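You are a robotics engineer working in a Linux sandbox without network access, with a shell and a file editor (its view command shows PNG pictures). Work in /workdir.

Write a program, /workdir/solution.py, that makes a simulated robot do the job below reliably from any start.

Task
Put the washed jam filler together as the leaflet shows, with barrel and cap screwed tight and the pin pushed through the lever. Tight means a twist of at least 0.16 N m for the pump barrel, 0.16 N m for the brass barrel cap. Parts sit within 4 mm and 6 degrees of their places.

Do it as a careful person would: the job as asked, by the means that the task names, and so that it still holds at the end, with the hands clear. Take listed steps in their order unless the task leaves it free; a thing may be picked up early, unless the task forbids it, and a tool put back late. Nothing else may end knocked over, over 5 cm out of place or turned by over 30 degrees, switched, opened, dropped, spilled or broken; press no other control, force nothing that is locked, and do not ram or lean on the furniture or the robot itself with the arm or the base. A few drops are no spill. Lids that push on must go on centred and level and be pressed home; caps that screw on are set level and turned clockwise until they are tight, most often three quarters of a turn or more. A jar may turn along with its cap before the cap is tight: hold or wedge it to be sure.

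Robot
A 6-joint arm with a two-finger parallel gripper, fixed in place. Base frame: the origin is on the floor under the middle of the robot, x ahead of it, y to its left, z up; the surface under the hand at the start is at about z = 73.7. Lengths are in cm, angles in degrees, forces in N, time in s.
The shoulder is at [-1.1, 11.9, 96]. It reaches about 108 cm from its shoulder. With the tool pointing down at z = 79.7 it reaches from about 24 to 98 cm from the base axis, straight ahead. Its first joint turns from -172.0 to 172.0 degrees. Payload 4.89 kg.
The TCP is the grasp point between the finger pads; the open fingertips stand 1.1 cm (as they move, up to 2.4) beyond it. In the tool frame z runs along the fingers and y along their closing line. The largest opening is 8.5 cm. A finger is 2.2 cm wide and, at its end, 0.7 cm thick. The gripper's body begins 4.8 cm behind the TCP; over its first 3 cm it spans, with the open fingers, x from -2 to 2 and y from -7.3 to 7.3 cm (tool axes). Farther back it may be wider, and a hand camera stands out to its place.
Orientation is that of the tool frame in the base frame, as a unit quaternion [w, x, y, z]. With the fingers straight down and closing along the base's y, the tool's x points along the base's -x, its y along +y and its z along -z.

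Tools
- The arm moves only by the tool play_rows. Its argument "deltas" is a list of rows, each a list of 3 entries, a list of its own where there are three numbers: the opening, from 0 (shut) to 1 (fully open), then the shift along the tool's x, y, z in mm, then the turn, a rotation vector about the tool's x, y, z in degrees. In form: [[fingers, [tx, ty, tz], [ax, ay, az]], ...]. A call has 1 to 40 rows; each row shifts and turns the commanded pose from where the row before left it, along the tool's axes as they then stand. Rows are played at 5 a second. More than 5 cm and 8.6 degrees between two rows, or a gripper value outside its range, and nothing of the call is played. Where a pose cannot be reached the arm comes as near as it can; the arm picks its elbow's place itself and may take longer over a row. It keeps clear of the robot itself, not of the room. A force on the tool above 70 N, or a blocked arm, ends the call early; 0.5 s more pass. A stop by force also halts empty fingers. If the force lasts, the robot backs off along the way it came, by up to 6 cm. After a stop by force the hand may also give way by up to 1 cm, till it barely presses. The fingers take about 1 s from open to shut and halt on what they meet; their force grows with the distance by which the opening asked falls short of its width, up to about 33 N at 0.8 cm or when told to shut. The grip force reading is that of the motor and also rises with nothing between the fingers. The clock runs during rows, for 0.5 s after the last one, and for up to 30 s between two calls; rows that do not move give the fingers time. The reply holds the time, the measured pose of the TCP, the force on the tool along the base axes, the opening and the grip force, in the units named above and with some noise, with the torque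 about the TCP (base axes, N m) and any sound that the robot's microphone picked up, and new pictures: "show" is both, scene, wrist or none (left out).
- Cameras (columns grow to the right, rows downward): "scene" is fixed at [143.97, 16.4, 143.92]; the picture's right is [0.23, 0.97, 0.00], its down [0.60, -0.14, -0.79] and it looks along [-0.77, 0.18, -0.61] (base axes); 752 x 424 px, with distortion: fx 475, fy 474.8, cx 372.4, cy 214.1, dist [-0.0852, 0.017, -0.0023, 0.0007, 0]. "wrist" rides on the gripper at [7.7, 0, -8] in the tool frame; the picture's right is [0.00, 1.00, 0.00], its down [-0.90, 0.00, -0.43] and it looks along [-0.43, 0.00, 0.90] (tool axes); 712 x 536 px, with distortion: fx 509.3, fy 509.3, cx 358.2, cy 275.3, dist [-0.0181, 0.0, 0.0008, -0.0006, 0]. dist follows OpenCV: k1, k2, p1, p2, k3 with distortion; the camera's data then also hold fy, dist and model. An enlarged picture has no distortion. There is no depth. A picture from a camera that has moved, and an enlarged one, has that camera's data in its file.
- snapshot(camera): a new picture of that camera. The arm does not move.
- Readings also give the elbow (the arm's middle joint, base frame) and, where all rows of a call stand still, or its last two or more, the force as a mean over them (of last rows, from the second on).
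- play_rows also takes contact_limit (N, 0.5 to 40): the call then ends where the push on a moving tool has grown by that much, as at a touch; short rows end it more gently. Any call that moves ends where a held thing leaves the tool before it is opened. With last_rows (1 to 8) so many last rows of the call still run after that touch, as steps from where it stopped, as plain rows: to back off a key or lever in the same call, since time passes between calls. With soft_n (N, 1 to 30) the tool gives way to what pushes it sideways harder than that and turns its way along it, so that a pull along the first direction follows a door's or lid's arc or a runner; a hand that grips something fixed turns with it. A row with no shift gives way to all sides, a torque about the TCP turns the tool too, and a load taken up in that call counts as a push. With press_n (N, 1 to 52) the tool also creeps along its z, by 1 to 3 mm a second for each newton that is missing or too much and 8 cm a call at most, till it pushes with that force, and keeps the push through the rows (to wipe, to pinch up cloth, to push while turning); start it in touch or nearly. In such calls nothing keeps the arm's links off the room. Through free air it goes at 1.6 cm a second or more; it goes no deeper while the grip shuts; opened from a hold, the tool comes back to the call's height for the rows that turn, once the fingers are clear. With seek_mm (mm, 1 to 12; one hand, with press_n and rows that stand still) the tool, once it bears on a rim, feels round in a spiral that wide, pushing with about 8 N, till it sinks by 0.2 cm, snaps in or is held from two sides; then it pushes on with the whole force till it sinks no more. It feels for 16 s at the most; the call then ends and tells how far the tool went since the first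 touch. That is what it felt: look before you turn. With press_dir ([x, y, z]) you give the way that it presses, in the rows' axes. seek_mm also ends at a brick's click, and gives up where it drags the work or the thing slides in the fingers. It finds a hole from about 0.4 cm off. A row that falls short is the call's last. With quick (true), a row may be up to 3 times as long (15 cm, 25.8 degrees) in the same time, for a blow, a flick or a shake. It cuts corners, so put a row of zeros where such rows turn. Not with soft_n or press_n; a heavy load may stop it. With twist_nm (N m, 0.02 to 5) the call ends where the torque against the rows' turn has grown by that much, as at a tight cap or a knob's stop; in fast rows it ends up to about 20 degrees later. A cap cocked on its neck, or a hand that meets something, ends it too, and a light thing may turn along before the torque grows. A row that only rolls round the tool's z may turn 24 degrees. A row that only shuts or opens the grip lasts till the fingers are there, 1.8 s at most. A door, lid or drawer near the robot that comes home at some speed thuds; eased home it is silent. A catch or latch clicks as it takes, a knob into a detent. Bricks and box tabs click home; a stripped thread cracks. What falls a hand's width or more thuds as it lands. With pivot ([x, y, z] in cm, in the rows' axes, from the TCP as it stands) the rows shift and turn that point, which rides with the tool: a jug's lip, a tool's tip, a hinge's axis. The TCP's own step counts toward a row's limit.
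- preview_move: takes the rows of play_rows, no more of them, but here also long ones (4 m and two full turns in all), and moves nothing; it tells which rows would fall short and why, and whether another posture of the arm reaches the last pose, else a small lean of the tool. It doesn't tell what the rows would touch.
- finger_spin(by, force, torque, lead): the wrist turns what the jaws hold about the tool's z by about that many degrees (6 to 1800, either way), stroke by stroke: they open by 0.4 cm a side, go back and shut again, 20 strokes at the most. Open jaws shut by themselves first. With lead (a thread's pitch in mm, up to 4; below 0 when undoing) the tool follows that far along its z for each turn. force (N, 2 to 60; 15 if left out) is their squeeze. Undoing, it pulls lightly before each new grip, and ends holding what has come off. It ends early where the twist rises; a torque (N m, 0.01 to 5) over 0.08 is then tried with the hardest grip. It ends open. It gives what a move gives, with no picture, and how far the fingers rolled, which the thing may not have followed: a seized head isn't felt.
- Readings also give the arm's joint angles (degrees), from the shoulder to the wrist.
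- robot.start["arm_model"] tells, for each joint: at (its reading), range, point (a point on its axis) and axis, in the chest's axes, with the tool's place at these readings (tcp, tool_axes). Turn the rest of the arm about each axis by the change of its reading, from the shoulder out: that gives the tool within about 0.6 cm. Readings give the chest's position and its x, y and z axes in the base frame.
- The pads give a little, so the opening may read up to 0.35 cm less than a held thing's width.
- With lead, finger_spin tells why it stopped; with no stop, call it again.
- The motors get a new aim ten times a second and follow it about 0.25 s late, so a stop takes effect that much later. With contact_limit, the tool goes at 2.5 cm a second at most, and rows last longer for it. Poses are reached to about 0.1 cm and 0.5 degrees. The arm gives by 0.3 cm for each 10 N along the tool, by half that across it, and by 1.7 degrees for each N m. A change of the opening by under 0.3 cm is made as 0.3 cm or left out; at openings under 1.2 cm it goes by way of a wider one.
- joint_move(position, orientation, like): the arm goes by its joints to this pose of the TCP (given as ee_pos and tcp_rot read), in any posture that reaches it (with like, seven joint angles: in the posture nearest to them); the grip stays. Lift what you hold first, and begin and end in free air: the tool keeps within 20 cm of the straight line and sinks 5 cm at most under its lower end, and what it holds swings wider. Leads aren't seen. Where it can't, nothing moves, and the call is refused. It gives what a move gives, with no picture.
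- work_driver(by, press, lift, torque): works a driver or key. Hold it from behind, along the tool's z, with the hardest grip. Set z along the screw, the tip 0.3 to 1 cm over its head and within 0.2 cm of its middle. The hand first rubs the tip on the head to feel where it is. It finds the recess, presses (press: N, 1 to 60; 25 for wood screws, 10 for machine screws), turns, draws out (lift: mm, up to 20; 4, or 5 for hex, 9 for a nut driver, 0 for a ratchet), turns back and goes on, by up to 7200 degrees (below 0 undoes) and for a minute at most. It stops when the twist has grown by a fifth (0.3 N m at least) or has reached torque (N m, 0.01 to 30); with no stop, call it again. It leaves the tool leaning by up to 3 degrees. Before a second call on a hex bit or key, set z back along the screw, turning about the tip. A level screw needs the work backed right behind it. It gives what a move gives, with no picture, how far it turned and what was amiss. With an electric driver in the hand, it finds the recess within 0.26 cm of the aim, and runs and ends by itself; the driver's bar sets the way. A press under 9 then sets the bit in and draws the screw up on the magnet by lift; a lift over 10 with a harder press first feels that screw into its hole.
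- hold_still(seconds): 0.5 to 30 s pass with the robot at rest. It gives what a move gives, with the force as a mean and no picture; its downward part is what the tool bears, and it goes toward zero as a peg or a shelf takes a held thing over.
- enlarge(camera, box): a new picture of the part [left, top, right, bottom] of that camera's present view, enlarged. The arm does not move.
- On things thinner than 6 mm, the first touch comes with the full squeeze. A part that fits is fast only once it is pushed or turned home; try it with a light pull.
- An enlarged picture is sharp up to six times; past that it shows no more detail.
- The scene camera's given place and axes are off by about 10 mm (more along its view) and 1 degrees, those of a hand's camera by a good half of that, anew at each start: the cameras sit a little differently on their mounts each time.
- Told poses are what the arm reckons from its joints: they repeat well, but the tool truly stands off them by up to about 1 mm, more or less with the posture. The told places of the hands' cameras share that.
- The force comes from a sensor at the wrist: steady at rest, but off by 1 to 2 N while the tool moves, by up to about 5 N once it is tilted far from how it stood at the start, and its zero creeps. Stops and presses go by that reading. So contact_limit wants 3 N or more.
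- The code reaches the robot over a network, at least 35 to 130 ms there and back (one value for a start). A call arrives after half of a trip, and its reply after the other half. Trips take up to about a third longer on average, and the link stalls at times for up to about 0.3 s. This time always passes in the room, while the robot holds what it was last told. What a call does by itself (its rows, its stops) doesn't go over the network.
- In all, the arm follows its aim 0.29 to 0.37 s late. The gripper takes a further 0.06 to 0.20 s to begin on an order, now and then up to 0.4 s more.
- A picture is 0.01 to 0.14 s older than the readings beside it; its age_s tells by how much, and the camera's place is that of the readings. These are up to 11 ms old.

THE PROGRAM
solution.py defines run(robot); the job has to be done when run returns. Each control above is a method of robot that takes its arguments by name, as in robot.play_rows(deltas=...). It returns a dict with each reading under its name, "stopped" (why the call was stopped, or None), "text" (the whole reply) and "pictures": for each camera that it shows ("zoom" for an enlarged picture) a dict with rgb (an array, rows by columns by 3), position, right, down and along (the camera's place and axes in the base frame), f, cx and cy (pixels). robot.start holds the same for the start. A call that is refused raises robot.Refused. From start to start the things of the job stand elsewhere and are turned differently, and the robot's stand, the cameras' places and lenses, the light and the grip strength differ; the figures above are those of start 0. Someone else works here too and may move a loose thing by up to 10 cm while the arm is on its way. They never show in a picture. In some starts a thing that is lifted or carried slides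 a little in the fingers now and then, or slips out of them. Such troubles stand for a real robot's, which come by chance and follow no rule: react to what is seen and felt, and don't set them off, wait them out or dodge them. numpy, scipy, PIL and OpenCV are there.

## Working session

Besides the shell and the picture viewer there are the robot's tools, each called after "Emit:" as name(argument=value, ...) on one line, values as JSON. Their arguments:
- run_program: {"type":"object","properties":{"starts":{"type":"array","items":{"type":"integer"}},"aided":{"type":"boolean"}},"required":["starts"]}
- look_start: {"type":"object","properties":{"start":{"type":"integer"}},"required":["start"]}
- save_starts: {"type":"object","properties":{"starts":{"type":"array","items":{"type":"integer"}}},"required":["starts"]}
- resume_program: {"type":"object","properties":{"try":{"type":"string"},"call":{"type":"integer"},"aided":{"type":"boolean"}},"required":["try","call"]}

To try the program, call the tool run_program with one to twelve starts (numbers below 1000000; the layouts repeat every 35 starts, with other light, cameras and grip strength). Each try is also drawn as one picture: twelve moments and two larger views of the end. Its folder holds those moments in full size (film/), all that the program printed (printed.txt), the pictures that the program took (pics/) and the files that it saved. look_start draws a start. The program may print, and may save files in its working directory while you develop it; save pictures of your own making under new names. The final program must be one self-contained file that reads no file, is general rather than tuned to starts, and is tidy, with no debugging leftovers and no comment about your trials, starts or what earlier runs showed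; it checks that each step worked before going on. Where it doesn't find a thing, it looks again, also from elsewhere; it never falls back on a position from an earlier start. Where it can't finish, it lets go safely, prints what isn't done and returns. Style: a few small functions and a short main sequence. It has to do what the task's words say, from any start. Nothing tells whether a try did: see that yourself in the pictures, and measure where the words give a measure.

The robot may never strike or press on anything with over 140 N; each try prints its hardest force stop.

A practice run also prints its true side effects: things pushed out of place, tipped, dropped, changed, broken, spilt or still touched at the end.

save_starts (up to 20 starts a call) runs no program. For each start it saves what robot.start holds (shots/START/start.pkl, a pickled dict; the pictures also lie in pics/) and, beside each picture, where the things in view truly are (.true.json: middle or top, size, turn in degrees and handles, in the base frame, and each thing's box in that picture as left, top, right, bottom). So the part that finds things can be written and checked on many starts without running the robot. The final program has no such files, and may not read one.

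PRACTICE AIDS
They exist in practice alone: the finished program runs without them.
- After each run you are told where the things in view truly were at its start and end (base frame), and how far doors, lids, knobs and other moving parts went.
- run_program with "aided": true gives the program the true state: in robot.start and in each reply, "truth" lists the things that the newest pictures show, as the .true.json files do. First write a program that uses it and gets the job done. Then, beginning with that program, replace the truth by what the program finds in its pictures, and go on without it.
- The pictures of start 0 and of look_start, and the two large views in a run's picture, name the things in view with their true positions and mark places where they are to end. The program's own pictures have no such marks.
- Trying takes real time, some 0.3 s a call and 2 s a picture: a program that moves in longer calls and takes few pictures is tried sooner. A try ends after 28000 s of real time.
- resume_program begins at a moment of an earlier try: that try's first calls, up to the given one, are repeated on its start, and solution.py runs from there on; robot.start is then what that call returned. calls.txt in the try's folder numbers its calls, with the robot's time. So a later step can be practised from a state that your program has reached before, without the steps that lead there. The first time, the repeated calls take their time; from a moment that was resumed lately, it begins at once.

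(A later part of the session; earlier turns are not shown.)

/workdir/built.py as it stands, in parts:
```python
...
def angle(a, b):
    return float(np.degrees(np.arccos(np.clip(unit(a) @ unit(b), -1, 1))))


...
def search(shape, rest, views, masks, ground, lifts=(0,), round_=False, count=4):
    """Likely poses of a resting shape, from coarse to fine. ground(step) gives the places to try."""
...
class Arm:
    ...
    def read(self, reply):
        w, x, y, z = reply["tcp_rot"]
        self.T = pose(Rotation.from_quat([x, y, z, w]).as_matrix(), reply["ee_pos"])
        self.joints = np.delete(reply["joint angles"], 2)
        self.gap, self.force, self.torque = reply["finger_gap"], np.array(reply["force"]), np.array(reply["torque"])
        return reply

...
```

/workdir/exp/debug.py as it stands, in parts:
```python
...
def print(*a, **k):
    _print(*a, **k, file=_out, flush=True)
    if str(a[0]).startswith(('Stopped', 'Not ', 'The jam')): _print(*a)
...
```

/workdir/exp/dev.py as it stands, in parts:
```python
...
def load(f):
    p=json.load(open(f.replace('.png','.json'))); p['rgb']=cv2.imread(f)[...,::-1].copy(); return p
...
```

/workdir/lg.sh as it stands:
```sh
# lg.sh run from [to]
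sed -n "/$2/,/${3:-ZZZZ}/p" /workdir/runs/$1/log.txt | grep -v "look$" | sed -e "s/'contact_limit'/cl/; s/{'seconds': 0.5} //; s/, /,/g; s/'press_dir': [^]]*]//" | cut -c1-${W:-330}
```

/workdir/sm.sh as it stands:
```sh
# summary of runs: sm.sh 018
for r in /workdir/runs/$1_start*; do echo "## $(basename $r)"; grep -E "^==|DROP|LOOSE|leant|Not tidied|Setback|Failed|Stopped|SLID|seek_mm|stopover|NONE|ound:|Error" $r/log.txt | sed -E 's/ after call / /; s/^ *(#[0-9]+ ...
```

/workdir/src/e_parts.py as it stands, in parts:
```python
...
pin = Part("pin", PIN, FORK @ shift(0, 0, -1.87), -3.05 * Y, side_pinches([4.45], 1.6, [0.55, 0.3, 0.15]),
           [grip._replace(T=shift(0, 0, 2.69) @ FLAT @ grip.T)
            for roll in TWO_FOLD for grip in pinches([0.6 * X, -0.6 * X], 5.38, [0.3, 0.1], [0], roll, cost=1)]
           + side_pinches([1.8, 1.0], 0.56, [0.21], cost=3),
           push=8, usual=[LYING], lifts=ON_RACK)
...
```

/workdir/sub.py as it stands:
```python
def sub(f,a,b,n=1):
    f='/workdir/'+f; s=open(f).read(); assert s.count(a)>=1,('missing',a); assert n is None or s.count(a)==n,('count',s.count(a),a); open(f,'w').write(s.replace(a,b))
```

```bash
cd /workdir && grep -n "5.38, \[" src/e_parts.py && grep -n "not skew\|24 - inside" src/g_plan.py && python3 - <<'E'
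from sub import sub
sub('src/e_parts.py','5.38, [0.3], [0], roll','5.38, [0.3, 0.1], [0], roll')
E
python3 - <<'E'
import sys; sys.argv=sys.argv[:1]
exec(open('/workdir/exp/carry.py').read())
print([(g.T[:3,3].round(2).tolist(), round(g.cost,1)) for g in pin.grips if g.width==5.38][:2])
# was the failed grip of 037_start46 skewed?
t=open('runs/037_start46/log.txt').read(); m=re.search(r' plan .* 2\.69\].*',t); n=int(re.findall(r'#(\d+) look',t[m.end():])[1])
e=[e for e in pickle.load(open('runs/037_start46/log.pkl','rb')) if e['n']==n][0]
print('angle between pin and closing line',angle(e['tool'][:3,1],e['bodies']['pin'][:3,2]))
E
./build.sh exp/debug.py; cp -r src /tmp/src_047
```

```text
139:            for roll in TWO_FOLD for grip in pinches([0.6 * X, -0.6 * X], 5.38, [0.3], [0], roll, cost=1)]
28:            joints = joints_for(tool) if tool[2, 2] < -0.4 and (grip.width < 2 or not skew) else None
82:    return np.maximum(0, [12 - room, (24 - inside) / 4, (stretch - 10) / 3]).sum(axis=0) + 99 * (room < part.shape.radius + 0.5)
[([0.6, -1.62, 2.69], 1.0), ([0.6, -1.82, 2.69], 1.4)]
angle between pin and closing line 11.887572222996473
2013 solution.py
```

Emit:
run_program(starts=[1029,1030,1031,1032,1033,1034,1061,1062])

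```text
start 1029: the program ran to its end; ended at 1535 s after 613 calls; force stops 0; side effects: none; picture: runs/047_start1029/film.png
truly, at the start (base frame, cm): jam filler base middle [31.4, 77.5, 83.4], turned -178.0 degrees; black drip pan middle [-9.0, 70.5, 75.2], turned 159.0 degrees; filling nozzle middle [28.9, 52.5, 75.4], turned 16.0 degrees; red valve middle [1.2, 88.4, 75.9], turned 137.0 degrees; pump spring middle [11.8, 80.3, 76.1], turned -111.0 degrees; white piston middle [11.5, 87.7, 77.1], turned -116.0 degrees; pump lever middle [70.7, 75.1, 75.6], turned 155.0 degrees; pivot pin middle [62.9, 85.8, 75.7], turned 117.0 degrees; jam hopper middle [40.8, 47.7, 80.3], turned -174.0 degrees; orange hopper lid middle [59.2, 49.1, 75.9], turned -92.0 degrees; pump barrel middle [11.5, 70.1, 76.7], turned -175.0 degrees; brass barrel cap middle [0.3, 81.6, 75.1], turned -162.0 degrees; jam filler leaflet middle [0.9, 48.1, 87.5], turned 179.0 degrees
truly, at the end (base frame, cm): jam filler base middle [31.3, 77.5, 83.4], turned -178.0 degrees; black drip pan middle [29.1, 87.2, 76.4], turned -178.0 degrees; filling nozzle middle [29.1, 85.4, 78.7], turned -178.0 degrees; white piston middle [29.3, 77.0, 87.9], turned -130.0 degrees; pump lever middle [29.5, 77.0, 91.3], turned -178.0 degrees; pivot pin middle [36.8, 78.2, 91.3], turned -179.0 degrees; jam hopper middle [29.6, 67.5, 86.3], turned -155.0 degrees; orange hopper lid middle [29.5, 67.5, 93.2], turned -64.0 degrees; pump barrel middle [29.3, 77.1, 83.8], turned 131.0 degrees; brass barrel cap middle [29.3, 77.1, 87.1], turned -178.0 degrees; jam filler leaflet middle [0.6, 47.4, 87.5], turned 180.0 degrees
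The jam filler is put together.

start 1030: the program ran to its end; ended at 1125 s after 451 calls; force stops 0; side effects: none; picture: runs/047_start1030/film.png
truly, at the start (base frame, cm): jam filler base middle [58.7, 33.6, 82.7], turned 141.0 degrees; black drip pan middle [34.1, 55.3, 74.4], turned -157.0 degrees; filling nozzle middle [88.1, 17.3, 75.3], turned 20.0 degrees; red valve middle [55.2, 60.0, 75.1], turned 131.0 degrees; pump spring middle [37.8, 65.0, 75.3], turned 85.0 degrees; white piston middle [38.9, 45.6, 76.4], turned -110.0 degrees; pump lever middle [64.8, -1.2, 74.5], turned -42.0 degrees; pivot pin middle [75.6, 30.9, 74.3], turned -69.0 degrees; jam hopper middle [64.2, 13.6, 80.0], turned 129.0 degrees; orange hopper lid middle [74.0, 3.0, 75.2], turned 133.0 degrees; pump barrel middle [36.8, 36.8, 76.0], turned -30.0 degrees; brass barrel cap middle [47.6, 48.3, 74.4], turned 78.0 degrees; jam filler leaflet middle [20.1, 34.4, 86.8], turned 132.0 degrees
truly, at the end (base frame, cm): jam filler base middle [58.7, 33.6, 82.7], turned 141.0 degrees; black drip pan middle [63.3, 42.4, 75.6], turned 141.0 degrees; filling nozzle middle [62.2, 41.1, 78.0], turned 140.0 degrees; white piston middle [56.9, 34.6, 87.2], turned -134.0 degrees; pump lever middle [57.0, 34.5, 90.6], turned 140.0 degrees; pivot pin middle [63.3, 30.5, 90.6], turned 140.0 degrees; jam hopper middle [50.9, 27.3, 85.6], turned 147.0 degrees; orange hopper lid middle [50.9, 27.3, 92.5], turned 166.0 degrees; pump barrel middle [56.9, 34.6, 83.1], turned 144.0 degrees; brass barrel cap middle [56.9, 34.6, 86.4], turned 74.0 degrees; green hopper stand middle [64.2, 13.6, 74.2], turned 129.0 degrees; green drying rack middle [85.4, 15.1, 74.9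], turned 126.0 degrees
The jam filler is put together.

start 1031: the program ran to its end; ended at 1521 s after 602 calls; force stops 0; side effects: none; picture: runs/047_start1031/film.png
truly, at the start (base frame, cm): jam filler base middle [22.5, 72.6, 83.9], turned -1.0 degrees; black drip pan middle [2.3, 60.8, 75.7], turned -146.0 degrees; filling nozzle middle [46.7, 91.1, 75.9], turned -97.0 degrees; red valve middle [35.6, 79.9, 76.4], turned -176.0 degrees; pump spring middle [20.0, 93.5, 76.6], turned 124.0 degrees; white piston middle [-1.2, 70.3, 77.6], turned -72.0 degrees; pump lever middle [60.0, 75.0, 76.1], turned -10.0 degrees; pivot pin middle [36.9, 71.9, 75.6], turned -152.0 degrees; jam hopper middle [41.7, 57.3, 80.8], turned 21.0 degrees; orange hopper lid middle [59.6, 56.0, 76.4], turned -119.0 degrees; pump barrel middle [5.1, 90.9, 77.2], turned -150.0 degrees; brass barrel cap middle [1.2, 81.6, 75.6], turned 102.0 degrees; jam filler leaflet middle [-6.9, 45.3, 88.0], turned 179.0 degrees
truly, at the end (base frame, cm): jam filler base middle [22.4, 72.6, 83.9], turned -1.0 degrees; black drip pan middle [24.2, 62.9, 76.9], turned 178.0 degrees; filling nozzle middle [24.2, 64.5, 79.2], turned -3.0 degrees; white piston middle [24.4, 72.9, 88.4], turned -78.0 degrees; pump lever middle [24.3, 72.9, 91.8], turned -1.0 degrees; pivot pin middle [16.9, 72.2, 91.8], turned 180.0 degrees; jam hopper middle [24.6, 82.3, 86.8], turned 45.0 degrees; orange hopper lid middle [24.7, 82.3, 93.7], turned -84.0 degrees; pump barrel middle [24.5, 72.9, 84.3], turned 3.0 degrees; brass barrel cap middle [24.5, 72.9, 87.6], turned 87.0 degrees; jam filler leaflet middle [-6.8, 44.7, 88.0], turned -180.0 degrees
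The jam filler is put together.

start 1032: the program ran to its end; ended at 1218 s after 498 calls; force stops 0; side effects: none; picture: runs/047_start1032/film.png
truly, at the start (base frame, cm): jam filler base middle [21.9, 67.7, 84.0], turned 173.0 degrees; black drip pan middle [-6.3, 64.8, 75.7], turned -63.0 degrees; filling nozzle middle [39.7, 89.6, 76.0], turned 70.0 degrees; red valve middle [7.5, 72.7, 76.4], turned 73.0 degrees; pump spring middle [1.9, 64.4, 76.6], turned -91.0 degrees; white piston middle [-7.6, 74.7, 77.7], turned -123.0 degrees; pump lever middle [58.4, 77.2, 76.1], turned 4.0 degrees; pivot pin middle [41.7, 50.7, 75.6], turned -122.0 degrees; jam hopper middle [42.9, 60.8, 81.3], turned 168.0 degrees; orange hopper lid middle [61.8, 45.4, 76.5], turned 172.0 degrees; pump barrel middle [1.0, 82.6, 77.3], turned 31.0 degrees; brass barrel cap middle [-17.7, 82.5, 75.7], turned 9.0 degrees
truly, at the end (base frame, cm): jam filler base middle [21.9, 67.7, 84.0], turned 173.0 degrees; black drip pan middle [21.2, 77.5, 76.9], turned -7.0 degrees; filling nozzle middle [21.0, 75.9, 79.2], turned 171.0 degrees; white piston middle [19.9, 67.6, 88.5], turned -150.0 degrees; pump lever middle [20.1, 67.6, 91.9], turned 172.0 degrees; pivot pin middle [27.5, 67.5, 91.9], turned 173.0 degrees; jam hopper middle [18.7, 58.2, 86.8], turned -169.0 degrees; orange hopper lid middle [18.7, 58.1, 93.8], turned -153.0 degrees; pump barrel middle [19.9, 67.6, 84.4], turned 28.0 degrees; brass barrel cap middle [19.9, 67.6, 87.7], turned -26.0 degrees; green hopper stand middle [42.9, 60.8, 75.5], turned 168.0 degrees; green drying rack middle [46.1, 79.1, 76.2], turned -175.0 degrees
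The jam filler is put together.

start 1033: the program ran to its end; ended at 1463 s after 591 calls; force stops 0; side effects: none; picture: runs/047_start1033/film.png
truly, at the start (base frame, cm): jam filler base middle [31.6, 65.6, 83.6], turned 173.0 degrees; black drip pan middle [-2.3, 60.2, 75.3], turned 84.0 degrees; filling nozzle middle [48.6, 70.2, 75.6], turned 77.0 degrees; red valve middle [15.9, 69.1, 76.0], turned -133.0 degrees; pump spring middle [12.6, 77.8, 76.2], turned 44.0 degrees; white piston middle [8.9, 65.4, 77.3], turned -47.0 degrees; pump lever middle [68.5, 61.7, 75.2], turned -164.0 degrees; pivot pin middle [57.4, 60.0, 75.2], turned -71.0 degrees; jam hopper middle [42.6, 39.5, 80.4], turned 142.0 degrees; orange hopper lid middle [66.2, 49.0, 76.1], turned -21.0 degrees; pump barrel middle [12.6, 56.4, 76.9], turned -72.0 degrees; brass barrel cap middle [-3.6, 71.2, 75.3], turned -142.0 degrees; green hopper stand middle [50.2, 54.3, 75.1], turned -154.0 degrees
truly, at the end (base frame, cm): jam filler base middle [31.6, 65.6, 83.6], turned 173.0 degrees; black drip pan middle [30.8, 75.6, 76.5], turned -7.0 degrees; filling nozzle middle [30.7, 73.8, 78.8], turned -36.0 degrees; white piston middle [29.6, 65.5, 88.1], turned -55.0 degrees; pump lever middle [29.8, 65.5, 91.5], turned 172.0 degrees; pivot pin middle [37.1, 65.5, 91.5], turned 173.0 degrees; jam hopper middle [28.4, 56.0, 86.4], turned 170.0 degrees; orange hopper lid middle [28.4, 55.9, 93.4], turned 8.0 degrees; pump barrel middle [29.6, 65.5, 84.0], turned 169.0 degrees; brass barrel cap middle [29.6, 65.5, 87.3], turned -172.0 degrees; green hopper stand middle [50.2, 54.3, 75.1], turned -154.0 degrees; green drying rack middle [60.9, 72.5, 75.8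], turned -176.0 degrees
The jam filler is put together.

start 1034: the program ran to its end; ended at 1263 s after 516 calls; force stops 0; side effects: none; picture: runs/047_start1034/film.png
truly, at the start (base frame, cm): jam filler base middle [32.8, 72.4, 82.2], turned 174.0 degrees; black drip pan middle [5.9, 82.8, 73.9], turned -43.0 degrees; filling nozzle middle [31.2, 52.3, 74.2], turned -71.0 degrees; red valve middle [21.6, 85.2, 74.6], turned 43.0 degrees; pump spring middle [15.4, 84.9, 74.8], turned 97.0 degrees; white piston middle [17.2, 62.8, 75.9], turned -177.0 degrees; pump lever middle [77.8, 73.4, 74.0], turned 47.0 degrees; pivot pin middle [46.5, 85.8, 73.8], turned -82.0 degrees; jam hopper middle [49.4, 55.0, 79.5], turned 180.0 degrees; orange hopper lid middle [64.1, 51.4, 74.7], turned 87.0 degrees; pump barrel middle [18.9, 77.3, 75.5], turned 158.0 degrees; brass barrel cap middle [-5.4, 77.9, 73.9], turned 126.0 degrees; green hopper stand middle [49.4, 55.0, 73.7], turned 180.0 degrees
truly, at the end (base frame, cm): jam filler base middle [32.8, 72.4, 82.2], turned 174.0 degrees; black drip pan middle [31.9, 82.4, 75.1], turned -6.0 degrees; filling nozzle middle [31.7, 80.6, 77.5], turned 174.0 degrees; white piston middle [30.8, 72.3, 86.7], turned 179.0 degrees; pump lever middle [31.0, 72.4, 90.1], turned 173.0 degrees; pivot pin middle [38.3, 72.4, 90.1], turned 173.0 degrees; jam hopper middle [29.8, 62.9, 85.1], turned -164.0 degrees; orange hopper lid middle [29.7, 62.9, 92.0], turned 115.0 degrees; pump barrel middle [30.8, 72.3, 82.6], turned -177.0 degrees; brass barrel cap middle [30.8, 72.3, 85.9], turned 93.0 degrees; jam filler leaflet middle [2.8, 46.5, 86.3], turned 178.0 degrees
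The jam filler is put together.

start 1061: the program ran to its end; ended at 1363 s after 547 calls; force stops 0; side effects: none; picture: runs/047_start1061/film.png
truly, at the start (base frame, cm): jam filler base middle [23.7, 65.2, 82.7], turned -178.0 degrees; black drip pan middle [8.3, 60.7, 74.4], turned 56.0 degrees; filling nozzle middle [35.2, 67.5, 74.7], turned 174.0 degrees; red valve middle [0.8, 73.2, 75.1], turned 78.0 degrees; pump spring middle [7.7, 74.1, 75.3], turned -176.0 degrees; white piston middle [-3.4, 61.4, 76.3], turned 107.0 degrees; pump lever middle [56.3, 63.9, 74.5], turned 5.0 degrees; pivot pin middle [49.0, 82.9, 74.3], turned -74.0 degrees; jam hopper middle [35.6, 37.0, 79.5], turned -67.0 degrees; orange hopper lid middle [61.7, 39.9, 75.2], turned 161.0 degrees; pump barrel middle [-12.8, 51.9, 76.0], turned 133.0 degrees; brass barrel cap middle [-15.4, 76.1, 74.4], turned 6.0 degrees; green hopper stand middle [41.6, 54.6, 74.2], turned -178.0 degrees; jam filler leaflet middle [-5.2, 35.4, 86.8], turned 178.0 degrees
truly, at the end (base frame, cm): jam filler base middle [23.7, 65.2, 82.7], turned -178.0 degrees; black drip pan middle [21.3, 74.8, 75.6], turned 2.0 degrees; filling nozzle middle [21.3, 73.1, 77.9], turned -177.0 degrees; white piston middle [21.7, 64.8, 87.1], turned 87.0 degrees; pump lever middle [21.9, 64.7, 90.6], turned -177.0 degrees; pivot pin middle [29.2, 66.0, 90.6], turned 180.0 degrees; jam hopper middle [22.1, 55.2, 85.5], turned -47.0 degrees; orange hopper lid middle [22.0, 55.2, 92.5], turned -160.0 degrees; pump barrel middle [21.7, 64.8, 83.1], turned -44.0 degrees; brass barrel cap middle [21.7, 64.8, 86.3], turned -25.0 degrees; green hopper stand middle [41.6, 54.6, 74.2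], turned -178.0 degrees; green drying rack middle [51.0, 73.0, 74.8], turned -175.0 degrees
The jam filler is put together.

start 1062: the program ran to its end; ended at 1530 s after 603 calls; force stops 0; side effects: none; picture: runs/047_start1062/film.png
truly, at the start (base frame, cm): jam filler base middle [34.7, 65.3, 83.4], turned 177.0 degrees; black drip pan middle [14.4, 58.3, 75.1], turned -1.0 degrees; filling nozzle middle [49.6, 75.2, 75.4], turned -10.0 degrees; red valve middle [9.8, 74.5, 75.8], turned -138.0 degrees; pump spring middle [5.6, 65.9, 76.0], turned -108.0 degrees; white piston middle [14.7, 85.0, 77.1], turned -19.0 degrees; pump lever middle [69.6, 78.1, 75.5], turned -156.0 degrees; pivot pin middle [55.4, 85.2, 75.0], turned 71.0 degrees; jam hopper middle [53.8, 41.8, 80.2], turned 84.0 degrees; orange hopper lid middle [77.7, 44.8, 75.9], turned 179.0 degrees; pump barrel middle [18.8, 72.7, 76.7], turned 156.0 degrees; brass barrel cap middle [7.4, 83.0, 75.1], turned -178.0 degrees; jam filler leaflet middle [7.8, 41.3, 87.5], turned 173.0 degrees
truly, at the end (base frame, cm): jam filler base middle [34.6, 65.3, 83.4], turned 177.0 degrees; black drip pan middle [33.1, 75.1, 76.3], turned -3.0 degrees; filling nozzle middle [33.1, 73.4, 78.6], turned 178.0 degrees; white piston middle [32.6, 65.0, 87.9], turned -37.0 degrees; pump lever middle [32.9, 65.1, 91.3], turned 176.0 degrees; pivot pin middle [40.2, 65.5, 91.3], turned 178.0 degrees; jam hopper middle [32.1, 55.6, 86.2], turned 110.0 degrees; orange hopper lid middle [32.0, 55.6, 93.2], turned -148.0 degrees; pump barrel middle [32.6, 65.0, 83.8], turned 21.0 degrees; brass barrel cap middle [32.6, 65.0, 87.0], turned 166.0 degrees; jam filler leaflet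 middle [7.5, 40.6, 87.5], turned 175.0 degrees
The jam filler is put together.
```

```bash
cd /workdir && ./sm.sh 047
```

```text
## 047_start1029
pan 37|nozzle 63|valve 90|spring 115|barrel 140|stopover|piston 239|cap 264|lever 349|NONE|pin 397|NONE|2x stopover|the pin does not sit well in the fingers.|stopover|2x a pose is out of reach.|#535 SEEK the tool went since the first touch: [0.03, 0.0, -0.02] stopped in row 8: it sank and bears again, o|hopper 546|lid 572|
## 047_start1030
pan 37|nozzle 62|valve 89|spring 114|barrel 139|stopover|piston 238|cap 263|lever 342|pin 371|hopper 398|lid 424|
## 047_start1031
pan 37|nozzle 62|NONE|valve 107|spring 132|barrel 158|stopover|piston 304|SLID 0.86 [-0.03 -0.09  1.43] [-0.1  0.  -0. ] 0.4s|SLIP|SLID 0.88 [ 0.2  -0.05  0.46] [-0.  -0.1  0. ] 0.4s|cap 363|lever 445|pin 473|SLIP|hopper 535|lid 561|
## 047_start1032
pan 37|nozzle 62|stopover|valve 108|spring 133|barrel 158|2x stopover|piston 279|cap 304|lever 386|pin 415|#434 SEEK the tool went since the first touch: [0.16, -0.12, -0.05]|hopper 445|lid 471|
## 047_start1033
pan 37|SLID 0.61 [ 0.03 -0.02  0.63] [ 0.1  1.7 -0.1] 0.4s|nozzle 62|the nozzle did not come up.|valve 121|spring 146|barrel 171|2x stopover|SLIP|piston 324|#343 SEEK the tool went since the first touch: [0.14, -0.17, 0.01] stopped in row 8: it sank and bears again, |#353 SEEK the tool went since the first touch: [0.13, -0.21, 0.01] stopped in row 8: it sank and bears again, |cap 363|lever 445|stopover|SLID 0.88 [-0.05  0.07  0.18] [ 0.2  0.5 -0.1] 0.4s|pin 512|hopper 538|lid 564|
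## 047_start1034
pan 37|nozzle 62|valve 89|spring 114|barrel 139|stopover|piston 240|cap 265|lever 349|SLIP|pin 418|stopover|hopper 463|lid 489|
## 047_start1061
pan 41|nozzle 66|valve 93|spring 118|barrel 143|stopover|piston 245|cap 270|lever 352|SLIP|stopover|pin 446|stopover|hopper 494|lid 520|
## 047_start1062
pan 37|nozzle 62|valve 89|spring 114|barrel 139|stopover|the barrel gone.|2x stopover|SLID 0.84 [-0.33 -0.13  0.19] [-0.3  2.1  0.2] 0.3s|piston 277|cap 302|lever 386|NONE|stopover|pin 491|stopover|hopper 536|lid 562|
```

```bash
cd /workdir && W=170 ./lg.sh 047_start1029 "== pin" "== hopper" | grep -v "play[0-9]*  p" | head -90
```

```text
== pin after call 397
 fit pin 0.75 [62.79 85.83 75.57] z[ 0.88  0.47 -0.01] [399,401]   [] 2s
 plan 9.7s NONE
 plan 14.2s cost 4.1 open 2.6 tilt 42 q[ 54.  79.  33. 151. 107.  19.] cost 3.4 open 2.6 tilt 42 q[ 69.  45. 118. 203.  76. -16.] [-2.26  0.    0.23] stopover
 fit leaflet 0.76 [-7.35 48.18 87.45] z[0.01 0.   1.  ] [403,405]   [] 2s
 fit leaflet 0.64 [-7.06 48.35 87.82] z[ 0.01 -0.    1.  ] [408] True 
  #409 t1016 play12 {cl: 5} p[12.83,42.27,100.11] F[-0.2,-3.9,-0.2] M[0.12,-0.01,-0.39] g2.37/0.1 
 fit leaflet 0.47 [-7.15 48.22 88.18] z[ 0.01 -0.01  1.  ] [410] True 
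  #412 t1023 play18 {cl: 10} p[4.86,42.81,100.28] F[0.6,-3.8,-0.5] M[0.16,-0.15,-0.45] g0.29/39.0 
 fit leaflet 0.69 [-15.14  48.59  87.74] z[0. 0. 1.] [415] True 
 fit pin 0.72 [62.81 85.85 75.51] z[0.89 0.46 0.01] [418,420]   [] 2s
 plan 19.2s cost 4.8 open 2.6 tilt 43 q[ 52.  77.  39. 158.  99.  25.] cost 3.6 open 2.6 tilt 42 q[ 59.  43. 108. 163.  49. -72.] [-2.26  0.    0.23] stopover
 fit pin 0.74 [62.94 85.94 75.47] z[ 0.89  0.46 -0.01] [423] True 
  #424 t1064 play12 {cl: 5} p[60.79,84.31,77.72] F[-1.2,-0.5,-1.7] M[0.11,-0.24,-0.01] g2.59/0.0 
 fit pin 0.77 [62.7  85.77 75.57] z[ 0.89  0.46 -0.01] [425] True 
  #427 t1068 play8 {cl: 15} p[60.77,84.36,80.68] F[-1.1,-0.2,-2.3] M[0.11,-0.26,-0.04] g0.61/41.9 
   held 0.60 [-0.02  0.01 -0.  ] [-0.1  0.3 -0.1] loose 0.40 [ 0.09 -0.1  -0.18] [-0.   0.7 -0. ] 0.3s
Setback: the pin does not sit well in the fingers.
  #432 t1085 hold0 {'seconds': 1} p[13.11,67.79,80.29] F[-0.91,-3.15,-0.91] M[0.3,-0.04,-0.21] g0.61/41.4 
  #435 t1101 play6 {cl: 4} p[60.77,84.45,78.26] F[-1.2,-0.2,-1.6] M[0.05,-0.21,-0.02] g0.61/42.0 
  #436 t1103 play6 {cl: 4} p[60.84,84.37,77.74] F[-0.8,0.1,0.8] M[0.09,-0.25,-0.01] g0.61/41.8 
 fit pin 0.71 [62.8  85.94 75.49] z[0.88 0.47 0.01] [441,443]   [] 2s
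 review [445,447,449] base 0.74/0.07 lever 0.74/0.75 lever 0.64/1.03 lever 0.59/1.02 lever 0.53/0.35 lever 0.36/0.77
 plan 19.8s cost 4.7 open 2.6 tilt 42 q[ 54.  80.  32. 150. 107.  20.] cost 3.6 open 2.6 tilt 42 q[ 59.  43. 108. 163.  49. -72.] [-2.26  0.    0.23] stopover
 fit pin 0.78 [63.12 86.09 75.39] z[ 0.88  0.47 -0.01] [452] True 
  #453 t1161 play12 {cl: 5} p[60.74,84.77,77.76] F[-0.8,0.2,-2.1] M[0.02,-0.25,-0.05] g2.56/0.0 
 fit pin 0.77 [62.92 85.94 75.52] z[ 0.88  0.47 -0.01] [454] True 
  #456 t1165 play8 {cl: 15} p[60.76,84.77,80.81] F[-1.0,0.2,-2.4] M[0.04,-0.27,-0.06] g0.61/42.4 
   held 0.60 [-0.   -0.05  0.01] [-0.2  0.4 -0.2] loose 0.37 [-0.53 -0.04  0.07] [ -0.2 -10.8  -0.3] 0.4s
   held 0.61 [-0.04 -0.   -0.03] [ 0. -0.  0.] loose 0.47 [-0.01 -0.   -0.07] [0.1 0.3 0.1] 0.4s
  #461 t1182 play7 {cl: 4} p[12.94,67.76,77.73] F[-1.2,-2.8,-0.8] M[0.22,-0.13,-0.22] g0.61/42.4 
  #462 t1184 play6 {cl: 4} p[12.97,67.71,77.21] F[-1.4,-3.6,2.8] M[0.3,-0.05,-0.21] g0.61/42.5 
 fit pin 0.70 [11.1  69.47 75.  ] z[-0.71  0.7   0.03] [467,469]   [] 1s
 plan 0.4s cost 0.6 open 3.6 tilt 0 q[ 76.  44.  86. 130.  90. -59.] cost 0.8 open 3.6 tilt 0 q[ 60.  56.  37.  93.  90. -32.] [-1.79  0.    4.45] 
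 fit pin 0.84 [11.   69.53 74.75] z[-0.71  0.71  0.  ] [472] True 
  #473 t1207 play12 {cl: 5} p[9.75,70.76,76.82] F[-0.2,0.2,0.4] M[-0.07,-0.06,0.0] g3.58/0.1 
 fit pin 0.79 [11.   69.56 74.77] z[-0.7   0.71  0.01] [474] True 
  #476 t1212 play8 {cl: 15} p[9.74,70.69,79.81] F[-0.5,0.3,-0.6] M[-0.09,-0.09,-0.02] g1.57/43.4 
   held 0.87 [-0.    0.09  0.04] [0.  0.1 0.1] loose 0.75 [-0.11  0.1   0.23] [-0.  -1.6  0.2] 0.4s
Setback: a pose is out of reach.
  #478 t1214 hold0 {'seconds': 1} p[9.74,70.69,79.81] F[-0.34,0.33,-0.74] M[-0.09,-0.05,-0.02] g1.57/43.6 
  #480 t1218 play7 {cl: 4} p[9.84,70.66,77.28] F[0.0,0.3,-0.3] M[-0.07,-0.01,-0.01] g1.57/43.8 
  #481 t1219 play5 {cl: 4} p[9.76,70.74,76.82] F[0.0,-0.4,2.7] M[-0.05,0.0,-0.01] g1.57/43.9 
 fit pin 0.68 [11.1  69.44 74.94] z[-0.73  0.68  0.05] [486,488]   [] 1s
 review [490,492,494] base 0.83/0.09 lever 0.84/0.79 lever 0.61/0.35 lever 0.60/0.66 lever 0.52/0.13 lever 0.47/0.37
 plan 0.7s cost 1.0 open 3.6 tilt 0 q[ 76.  44.  86. 131.  90. -61.] cost 1.1 open 3.6 tilt 0 q[ 60.  56.  37.  93.  90. -32.] [-1.79  0.    4.45] 
 fit pin 0.82 [10.98 69.49 74.69] z[-0.71  0.71  0.01] [498] True 
  #499 t1263 play11 {cl: 5} p[9.82,70.6,76.66] F[0.1,0.2,0.2] M[-0.06,-0.01,0.01] g3.58/0.1 
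 fit pin 0.79 [10.99 69.46 74.76] z[-0.7   0.71  0.01] [500] True 
  #502 t1268 play8 {cl: 15} p[9.81,70.57,79.69] F[-0.2,0.5,-0.8] M[-0.1,-0.03,-0.02] g1.57/43.6 
   held 0.89 [0.01 0.11 0.04] [ 0.   0.1 -0.2] loose 0.74 [-0.06  0.12  0.15] [ 0.  -0.8 -0.2] 0.4s
Setback: a pose is out of reach.
  #504 t1270 hold0 {'seconds': 1} p[9.81,70.57,79.69] F[0.05,0.17,-0.54] M[-0.07,-0.03,-0.01] g1.57/43.7 
  #506 t1274 play7 {cl: 4} p[9.86,70.65,77.22] F[0.0,0.3,-0.4] M[-0.06,-0.03,0.0] g1.57/43.7 
  #507 t1276 play6 {cl: 4} p[9.73,70.65,76.67] F[0.2,-0.7,1.5] M[-0.02,-0.08,0.01] g1.57/43.4 
 fit pin 0.69 [11.01 69.4  74.99] z[-0.74  0.68  0.03] [512,514]   [] 1s
 review [516,518,520] base 0.79/0.09 lever 0.74/0.74 lever 0.65/1.14 lever 0.74/1.05 lever 0.50/0.24 lever 0.49/0.49
 plan 0.3s cost 0.8 open 3.6 tilt 0 q[ 76.  44.  86. 131.  90. -61.] cost 1.1 open 3.6 tilt 0 q[ 60.  56.  37.  93.  90. -32.] [-1.79  0.    4.45] 
 fit pin 0.81 [10.91 69.47 74.72] z[-0.72  0.69  0.01] [523] True 
  #524 t1319 play12 {cl: 5} p[9.78,70.57,76.75] F[-0.1,0.3,-0.1] M[-0.06,-0.04,0.0] g3.68/0.1 
 fit pin 0.78 [10.89 69.49 74.75] z[-0.72  0.69  0.01] [525] True 
  #527 t1323 play8 {cl: 15} p[9.75,70.54,79.78] F[0.0,0.3,-0.6] M[-0.07,-0.02,-0.02] g1.57/43.5 
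   held 0.88 [0.01 0.05 0.07] [ 0.   0.3 -0.4] loose 0.74 [-0.23  0.06  0.43] [ 0.  -2.2 -0.4] 0.4s
   held 0.91 [-0.02  0.02 -0.02] [-0.  -0.1 -0. ] loose 0.76 [-0.02  0.02 -0.02] [-0.  -0.1 -0. ] 0.4s
   base 0.81 moved [-0.04 -0.01  0.02]
  #531 t1333 play3 {cl: 5} p[36.56,83.31,93.21] F[-0.1,0.5,-0.3] M[-0.1,-0.02,0.0] g1.57/44.0 
  #532 t1335 play20 {cl: 5} p[36.67,82.33,93.12] F[-0.1,-0.5,-1.5] M[0.01,-0.1,-0.01] g1.57/42.9 stopped in row 7: the force on the tool changed by as much as was asked; 
  #533 t1338 play8 {'press_n': 8,} p[36.66,81.55,93.12] F[0.47,0.98,-1.68] M[-0.02,-0.01,-0.01] g1.57/43.7 
  #534 t1340 play11 {cl: 5} p[36.68,80.14,93.1] F[0.6,0.0,-0.8] M[-0.07,-0.01,0.0] g1.57/44.2 stopped in row 11: the force on the tool changed by as much as was asked; th
  #535 t1347 play8 {'press_n': 8,,'seek_mm': 3} p[36.71,79.9,93.04] F[0.75,7.6,-0.7] M[-0.04,-0.02,-0.02] g1.57/44.2 the tool went since the first touch: [0.03,0.0,-0.02]
  #536 t1348 play3 {cl: 5} p[36.71,79.9,93.04] F[-0.5,0.9,0.1] M[0.0,-0.04,-0.02] g1.57/43.9 stopped in row 3: the force on the tool changed by as much as was asked; the 
  #537 t1350 play8 {'press_n': 8,} p[36.7,79.89,93.06] F[0.25,7.11,-0.82] M[0.04,-0.07,0.02] g1.57/43.9 
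 review [542,544,546] base 0.80/0.06 pin 0.63/0.68 pin 0.13/0.80 pin 0.19/0.86 pin 0.11/0.47 pin 0.18/0.65
== hopper after call 546
```

```bash
cd /workdir && W=140 ./lg.sh 047_start1031 "== barrel" "== piston" | grep -v "play[0-9]*  p" | head -60;  W=150 ./lg.sh 047_start1033 "== piston" "== cap" | sed -n 10,40p
```

```text
== barrel after call 158
 fit barrel 0.74 [ 5.02 90.9  77.22] z[-0.87 -0.5  -0.01] [160,162]   [] 1s
 plan 0.4s cost 1.6 open 6.9 tilt 35 q[ 90.  67.  50. 136. 120.  55.] cost 2.2 open 6.9 tilt 55 q[84. 60. 55. 70. 55. 29.] [0.59 0.   4.41] 
 fit barrel 0.89 [ 5.09 90.94 77.22] z[-0.87 -0.5   0.01] [165] True 
  #166 t420 play11 {cl: 5} p[4.15,90.41,77.84] F[-3.5,-1.1,1.0] M[0.08,-0.34,-0.08] g6.93/0.0 
 fit barrel 0.94 [ 5.12 90.95 77.23] z[-0.87 -0.5  -0.01] [167] True 
  #169 t425 play8 {cl: 15} p[4.24,90.45,80.85] F[-2.8,-0.1,-3.5] M[-0.02,-0.3,-0.17] g4.88/42.2 
   held 1.09 [-0.07  0.01  0.07] [ 0.1 -0.2  0.1] loose 0.94 [-0.09  0.01  0.07] [ 0.  -0.5  0.1] 0.3s
   held 1.08 [ 0.   -0.01  0.01] [ 0.  -0.1  0. ] loose 0.94 [ 0. -0.  0.] [-0.  -0.3 -0.1] 0.3s
  #173 t436 play6 {cl: 4} p[-14.17,67.51,79.93] F[-0.4,0.9,-1.3] M[0.11,-0.17,0.14] g4.88/41.8 
  #174 t437 play6 {cl: 4} p[-14.12,67.55,79.31] F[0.0,0.2,-0.7] M[0.15,-0.17,0.06] g4.88/41.8 
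 fit barrel 0.71 [-14.65  67.13  78.14] z[-0.   -0.01  1.  ] [179,181]   [] 1s
 plan 0.1s cost 0.0 open 6.9 tilt 0 q[ 96.  40.  86. 127.  90.   0.] cost 0.1 open 6.9 tilt 0 q[ 66.  42.  73. 114.  90.   7.] [-0.    0.   
 fit barrel 0.68 [-14.62  67.19  78.  ] z[ 0.   -0.01  1.  ] [184] True 
  #185 t462 play12 {cl: 5} p[-14.59,67.06,80.68] F[-0.2,-0.8,1.1] M[0.1,-0.01,-0.01] g6.93/0.0 
 fit barrel 0.75 [-14.64  67.21  78.18] z[-0.    0.01  1.  ] [186] True 
  #188 t466 play8 {cl: 15} p[-14.61,67.08,83.74] F[-0.2,-0.6,-3.4] M[0.08,-0.01,-0.01] g4.8/43.0 
   held 1.02 [-0.09 -0.03 -0.05] [-0.   0.3  0. ] loose 0.84 [-0.23 -0.01  0.26] [-0.1  1.6  0. ] 0.4s
   held 0.99 [-0.01 -0.02 -0.01] [ 0.1  0.1 -0. ] loose 0.83 [-0.11 -0.01  0.27] [ 0.2  1.4 -0. ] 0.4s
   base 0.85 moved [ 0.01  0.03 -0.  ]
  #193 t480 play3 {cl: 5} p[24.23,72.74,92.55] F[-0.7,-0.4,-2.2] M[0.04,-0.1,-0.02] g4.8/42.5 
  #194 t487 play28 {cl: 5} p[24.34,72.82,87.37] F[0.6,-0.1,-1.4] M[-0.04,-0.04,-0.04] g4.8/42.1 stopped in row 28: the force on the tool cha
 fit barrel 0.78 [24.41 72.93 84.64] z[0.01 0.03 1.  ] [199] True 
  #200 t497 play11 {cl: 5} p[24.4,72.91,87.47] F[0.1,0.0,0.4] M[-0.02,0.02,0.0] g5.76/0.0 
 fit barrel 0.83 [24.45 73.05 84.68] z[0.01 0.02 1.  ] [201] True 
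  #207 t509 play24 {'press_n': 5,'twist_nm': 0.15} p[24.38,72.91,87.46] F[-0.5,0.5,0.9] M[-0.04,-0.05,-0.04] g4.8/42.3 stopped in row 11: th
  #246 t569 play24 {'press_n': 5,'twist_nm': 0.15} p[24.39,72.91,87.36] F[-0.6,-1.1,4.0] M[-0.11,-0.04,0.03] g4.88/42.2 
  #250 t583 play24 {'press_n': 5,'twist_nm': 0.15} p[24.4,72.88,87.46] F[-0.3,-1.3,3.7] M[0.0,-0.07,0.03] g4.84/42.3 
  #254 t598 play24 {'press_n': 5,'twist_nm': 0.15} p[24.38,72.93,87.37] F[-0.8,-1.8,5.5] M[-0.04,-0.01,0.04] g4.84/42.9 
  #258 t613 play24 {'press_n': 5,'twist_nm': 0.15} p[24.4,72.93,87.02] F[0.2,-1.9,6.1] M[-0.11,0.07,0.02] g4.88/42.3 
  #262 t627 play24 {'press_n': 5,'twist_nm': 0.15} p[24.38,72.92,86.93] F[-0.3,-1.8,4.6] M[0.01,-0.02,0.01] g4.88/42.1 
  #266 t642 play24 {'press_n': 5,'twist_nm': 0.15} p[24.39,72.93,86.87] F[-0.9,-1.2,5.6] M[-0.13,0.0,0.01] g4.84/41.9 
  #270 t656 play24 {'press_n': 5,'twist_nm': 0.15} p[24.4,72.87,86.8] F[1.0,-1.8,4.9] M[-0.08,0.02,0.01] g4.88/41.7 
  #274 t671 play24 {'press_n': 5,'twist_nm': 0.15} p[24.35,72.98,86.8] F[-1.1,-2.0,6.2] M[-0.02,-0.07,0.02] g4.88/42.5 
  #278 t682 play24 {'press_n': 5,'twist_nm': 0.15} p[24.39,72.93,86.75] F[0.2,-0.4,1.2] M[0.05,-0.05,-0.23] g4.8/42.4 stopped in row 8: the 
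  #295 t705 hold0 {'seconds': 1} p[24.39,72.93,86.75] F[-0.22,0.11,0.38] M[-0.03,-0.07,0.38] g4.8/42.4 
 review [300,302,304] base 0.81/0.06 barrel 0.81/0.78 barrel 0.80/1.46 barrel 0.81/1.31 barrel 0.51/1.02 barrel 0.34/0.14
== piston after call 304
 fit piston 0.92 [ 8.86 65.48 77.33] z[-0. -0.  1.] [333] True 
  #334 t823 play3  p[8.85,65.39,80.21] F[0.08,-0.14,0.51] M[0.07,0.03,-0.01] g1.2/29.5 
  #335 t826 play8 {cl: 15} p[8.81,65.35,83.23] F[0.1,-0.5,-0.7] M[0.06,0.05,-0.04] g1.2/29.8 
   held 1.01 [-0.06  0.    0.  ] [-0. -0.  0.] loose 0.85 [-0.07  0.    0.03] [ 0. -0.  0.] 0.5s
  #337 t832 play23  p[29.54,65.37,94.52] F[-0.1,-0.2,-0.2] M[0.04,0.02,-0.01] g1.16/29.2 
   held 0.87 [ 0.13 -0.01  0.11] [-0.  -0.1  0. ] loose 0.81 [-0.03  0.02  0.52] [-0.   0.4 -0. ] 0.5s
   base 0.81 moved [0.01 0.03 0.02]
  #339 t834 play3 {cl: 5} p[29.51,65.64,93.91] F[0.1,0.1,0.2] M[0.0,0.03,-0.01] g1.16/29.6 
  #340 t838 play16 {cl: 5} p[29.53,65.61,91.49] F[-0.3,-0.6,1.2] M[0.11,-0.02,-0.01] g1.16/29.7 stopped in row 14: the force on the tool changed by as
  #341 t840 play8 {'press_n': 8,} p[29.53,65.6,91.49] F[-0.79,-1.62,6.51] M[0.08,0.02,-0.01] g1.16/30.1 
  #342 t841 play4 {cl: 5} p[29.53,65.6,91.49] F[-0.4,-0.3,1.3] M[0.13,-0.05,-0.01] g1.16/30.0 stopped in row 3: the force on the tool changed by as mu
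  #343 t849 play8 {'press_n': 8,,'seek_mm': 3} p[29.69,65.45,91.49] F[-0.52,-2.12,7.72] M[-0.01,0.07,-0.03] g1.16/29.5 the tool went since the first t
  #344 t850 play4 {cl: 5} p[29.66,65.47,91.46] F[-0.3,0.9,0.3] M[0.02,0.01,-0.02] g1.16/29.9 stopped in row 4: the force on the tool changed by as muc
  #345 t853 play8 {'press_n': 8,} p[29.65,65.5,91.45] F[-0.97,-0.29,7.24] M[-0.1,-0.02,-0.03] g1.16/29.8 
  #346 t855 play8  p[29.67,65.48,94.65] F[-0.5,-0.4,-0.7] M[0.09,-0.05,-0.03] g1.16/30.0 
  #347 t857 play6  p[29.56,65.55,94.64] F[0.2,0.0,-0.2] M[0.02,0.04,-0.02] g1.16/29.5 
   held 0.92 [0.02 0.   0.09] [ 0.  -0.1  0. ] loose 0.80 [-0.13  0.03  0.42] [ 0.2  0.7 -0. ] 0.5s
   base 0.82 moved [0.   0.02 0.02]
  #349 t859 play3 {cl: 5} p[29.57,65.67,93.91] F[-0.2,0.2,-0.1] M[-0.02,0.0,-0.02] g1.16/30.0 
  #350 t863 play16 {cl: 5} p[29.58,65.65,91.49] F[-0.3,-0.6,0.6] M[0.06,-0.04,-0.02] g1.16/30.4 stopped in row 16: the force on the tool changed by as
  #351 t865 play8 {'press_n': 8,} p[29.58,65.63,91.48] F[-0.77,-1.86,6.49] M[0.09,0.03,-0.03] g1.16/29.8 
  #352 t867 play4 {cl: 5} p[29.58,65.64,91.48] F[0.4,-0.2,0.8] M[0.05,0.05,-0.03] g1.16/29.8 stopped in row 4: the force on the tool changed by as muc
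  #353 t875 play8 {'press_n': 8,,'seek_mm': 3} p[29.7,65.43,91.5] F[-1.01,-2.39,7.63] M[-0.02,-0.01,-0.03] g1.2/29.8 the tool went since the first tou
  #354 t876 play4 {cl: 5} p[29.68,65.46,91.47] F[-0.3,0.5,0.8] M[0.04,-0.01,-0.01] g1.2/30.1 stopped in row 4: the force on the tool changed by as muc
  #355 t878 play3  p[29.68,65.46,91.47] F[-0.22,-0.03,0.4] M[0.05,0.0,-0.01] g3.2/0.0 
  #356 t880 play8  p[29.74,65.4,96.43] F[-0.6,-0.3,0.2] M[0.06,-0.07,-0.01] g3.2/0.1 
  #357 t882 play6  p[25.25,54.73,110.72] F[0.4,-0.5,0.4] M[0.1,0.1,0.0] g3.2/0.1 
  #358 t884 play3  p[25.25,54.72,110.65] F[-0.03,-0.46,0.31] M[0.06,-0.02,-0.02] g8.48/0.1 
  #360 t888 play15  p[21.77,73.78,110.7] F[0.0,0.0,0.1] M[0.02,0.01,-0.02] g8.48/0.0 
  #362 t895 play28  p[43.56,61.23,110.59] F[-0.1,-0.7,0.2] M[0.09,0.01,-0.03] g8.48/0.0 
 review [359,361,363] base 0.77/0.08 piston 0.54/0.71 piston 0.55/1.39 piston 0.31/0.08 piston 0.55/2.08 piston 0.27/0.55
```

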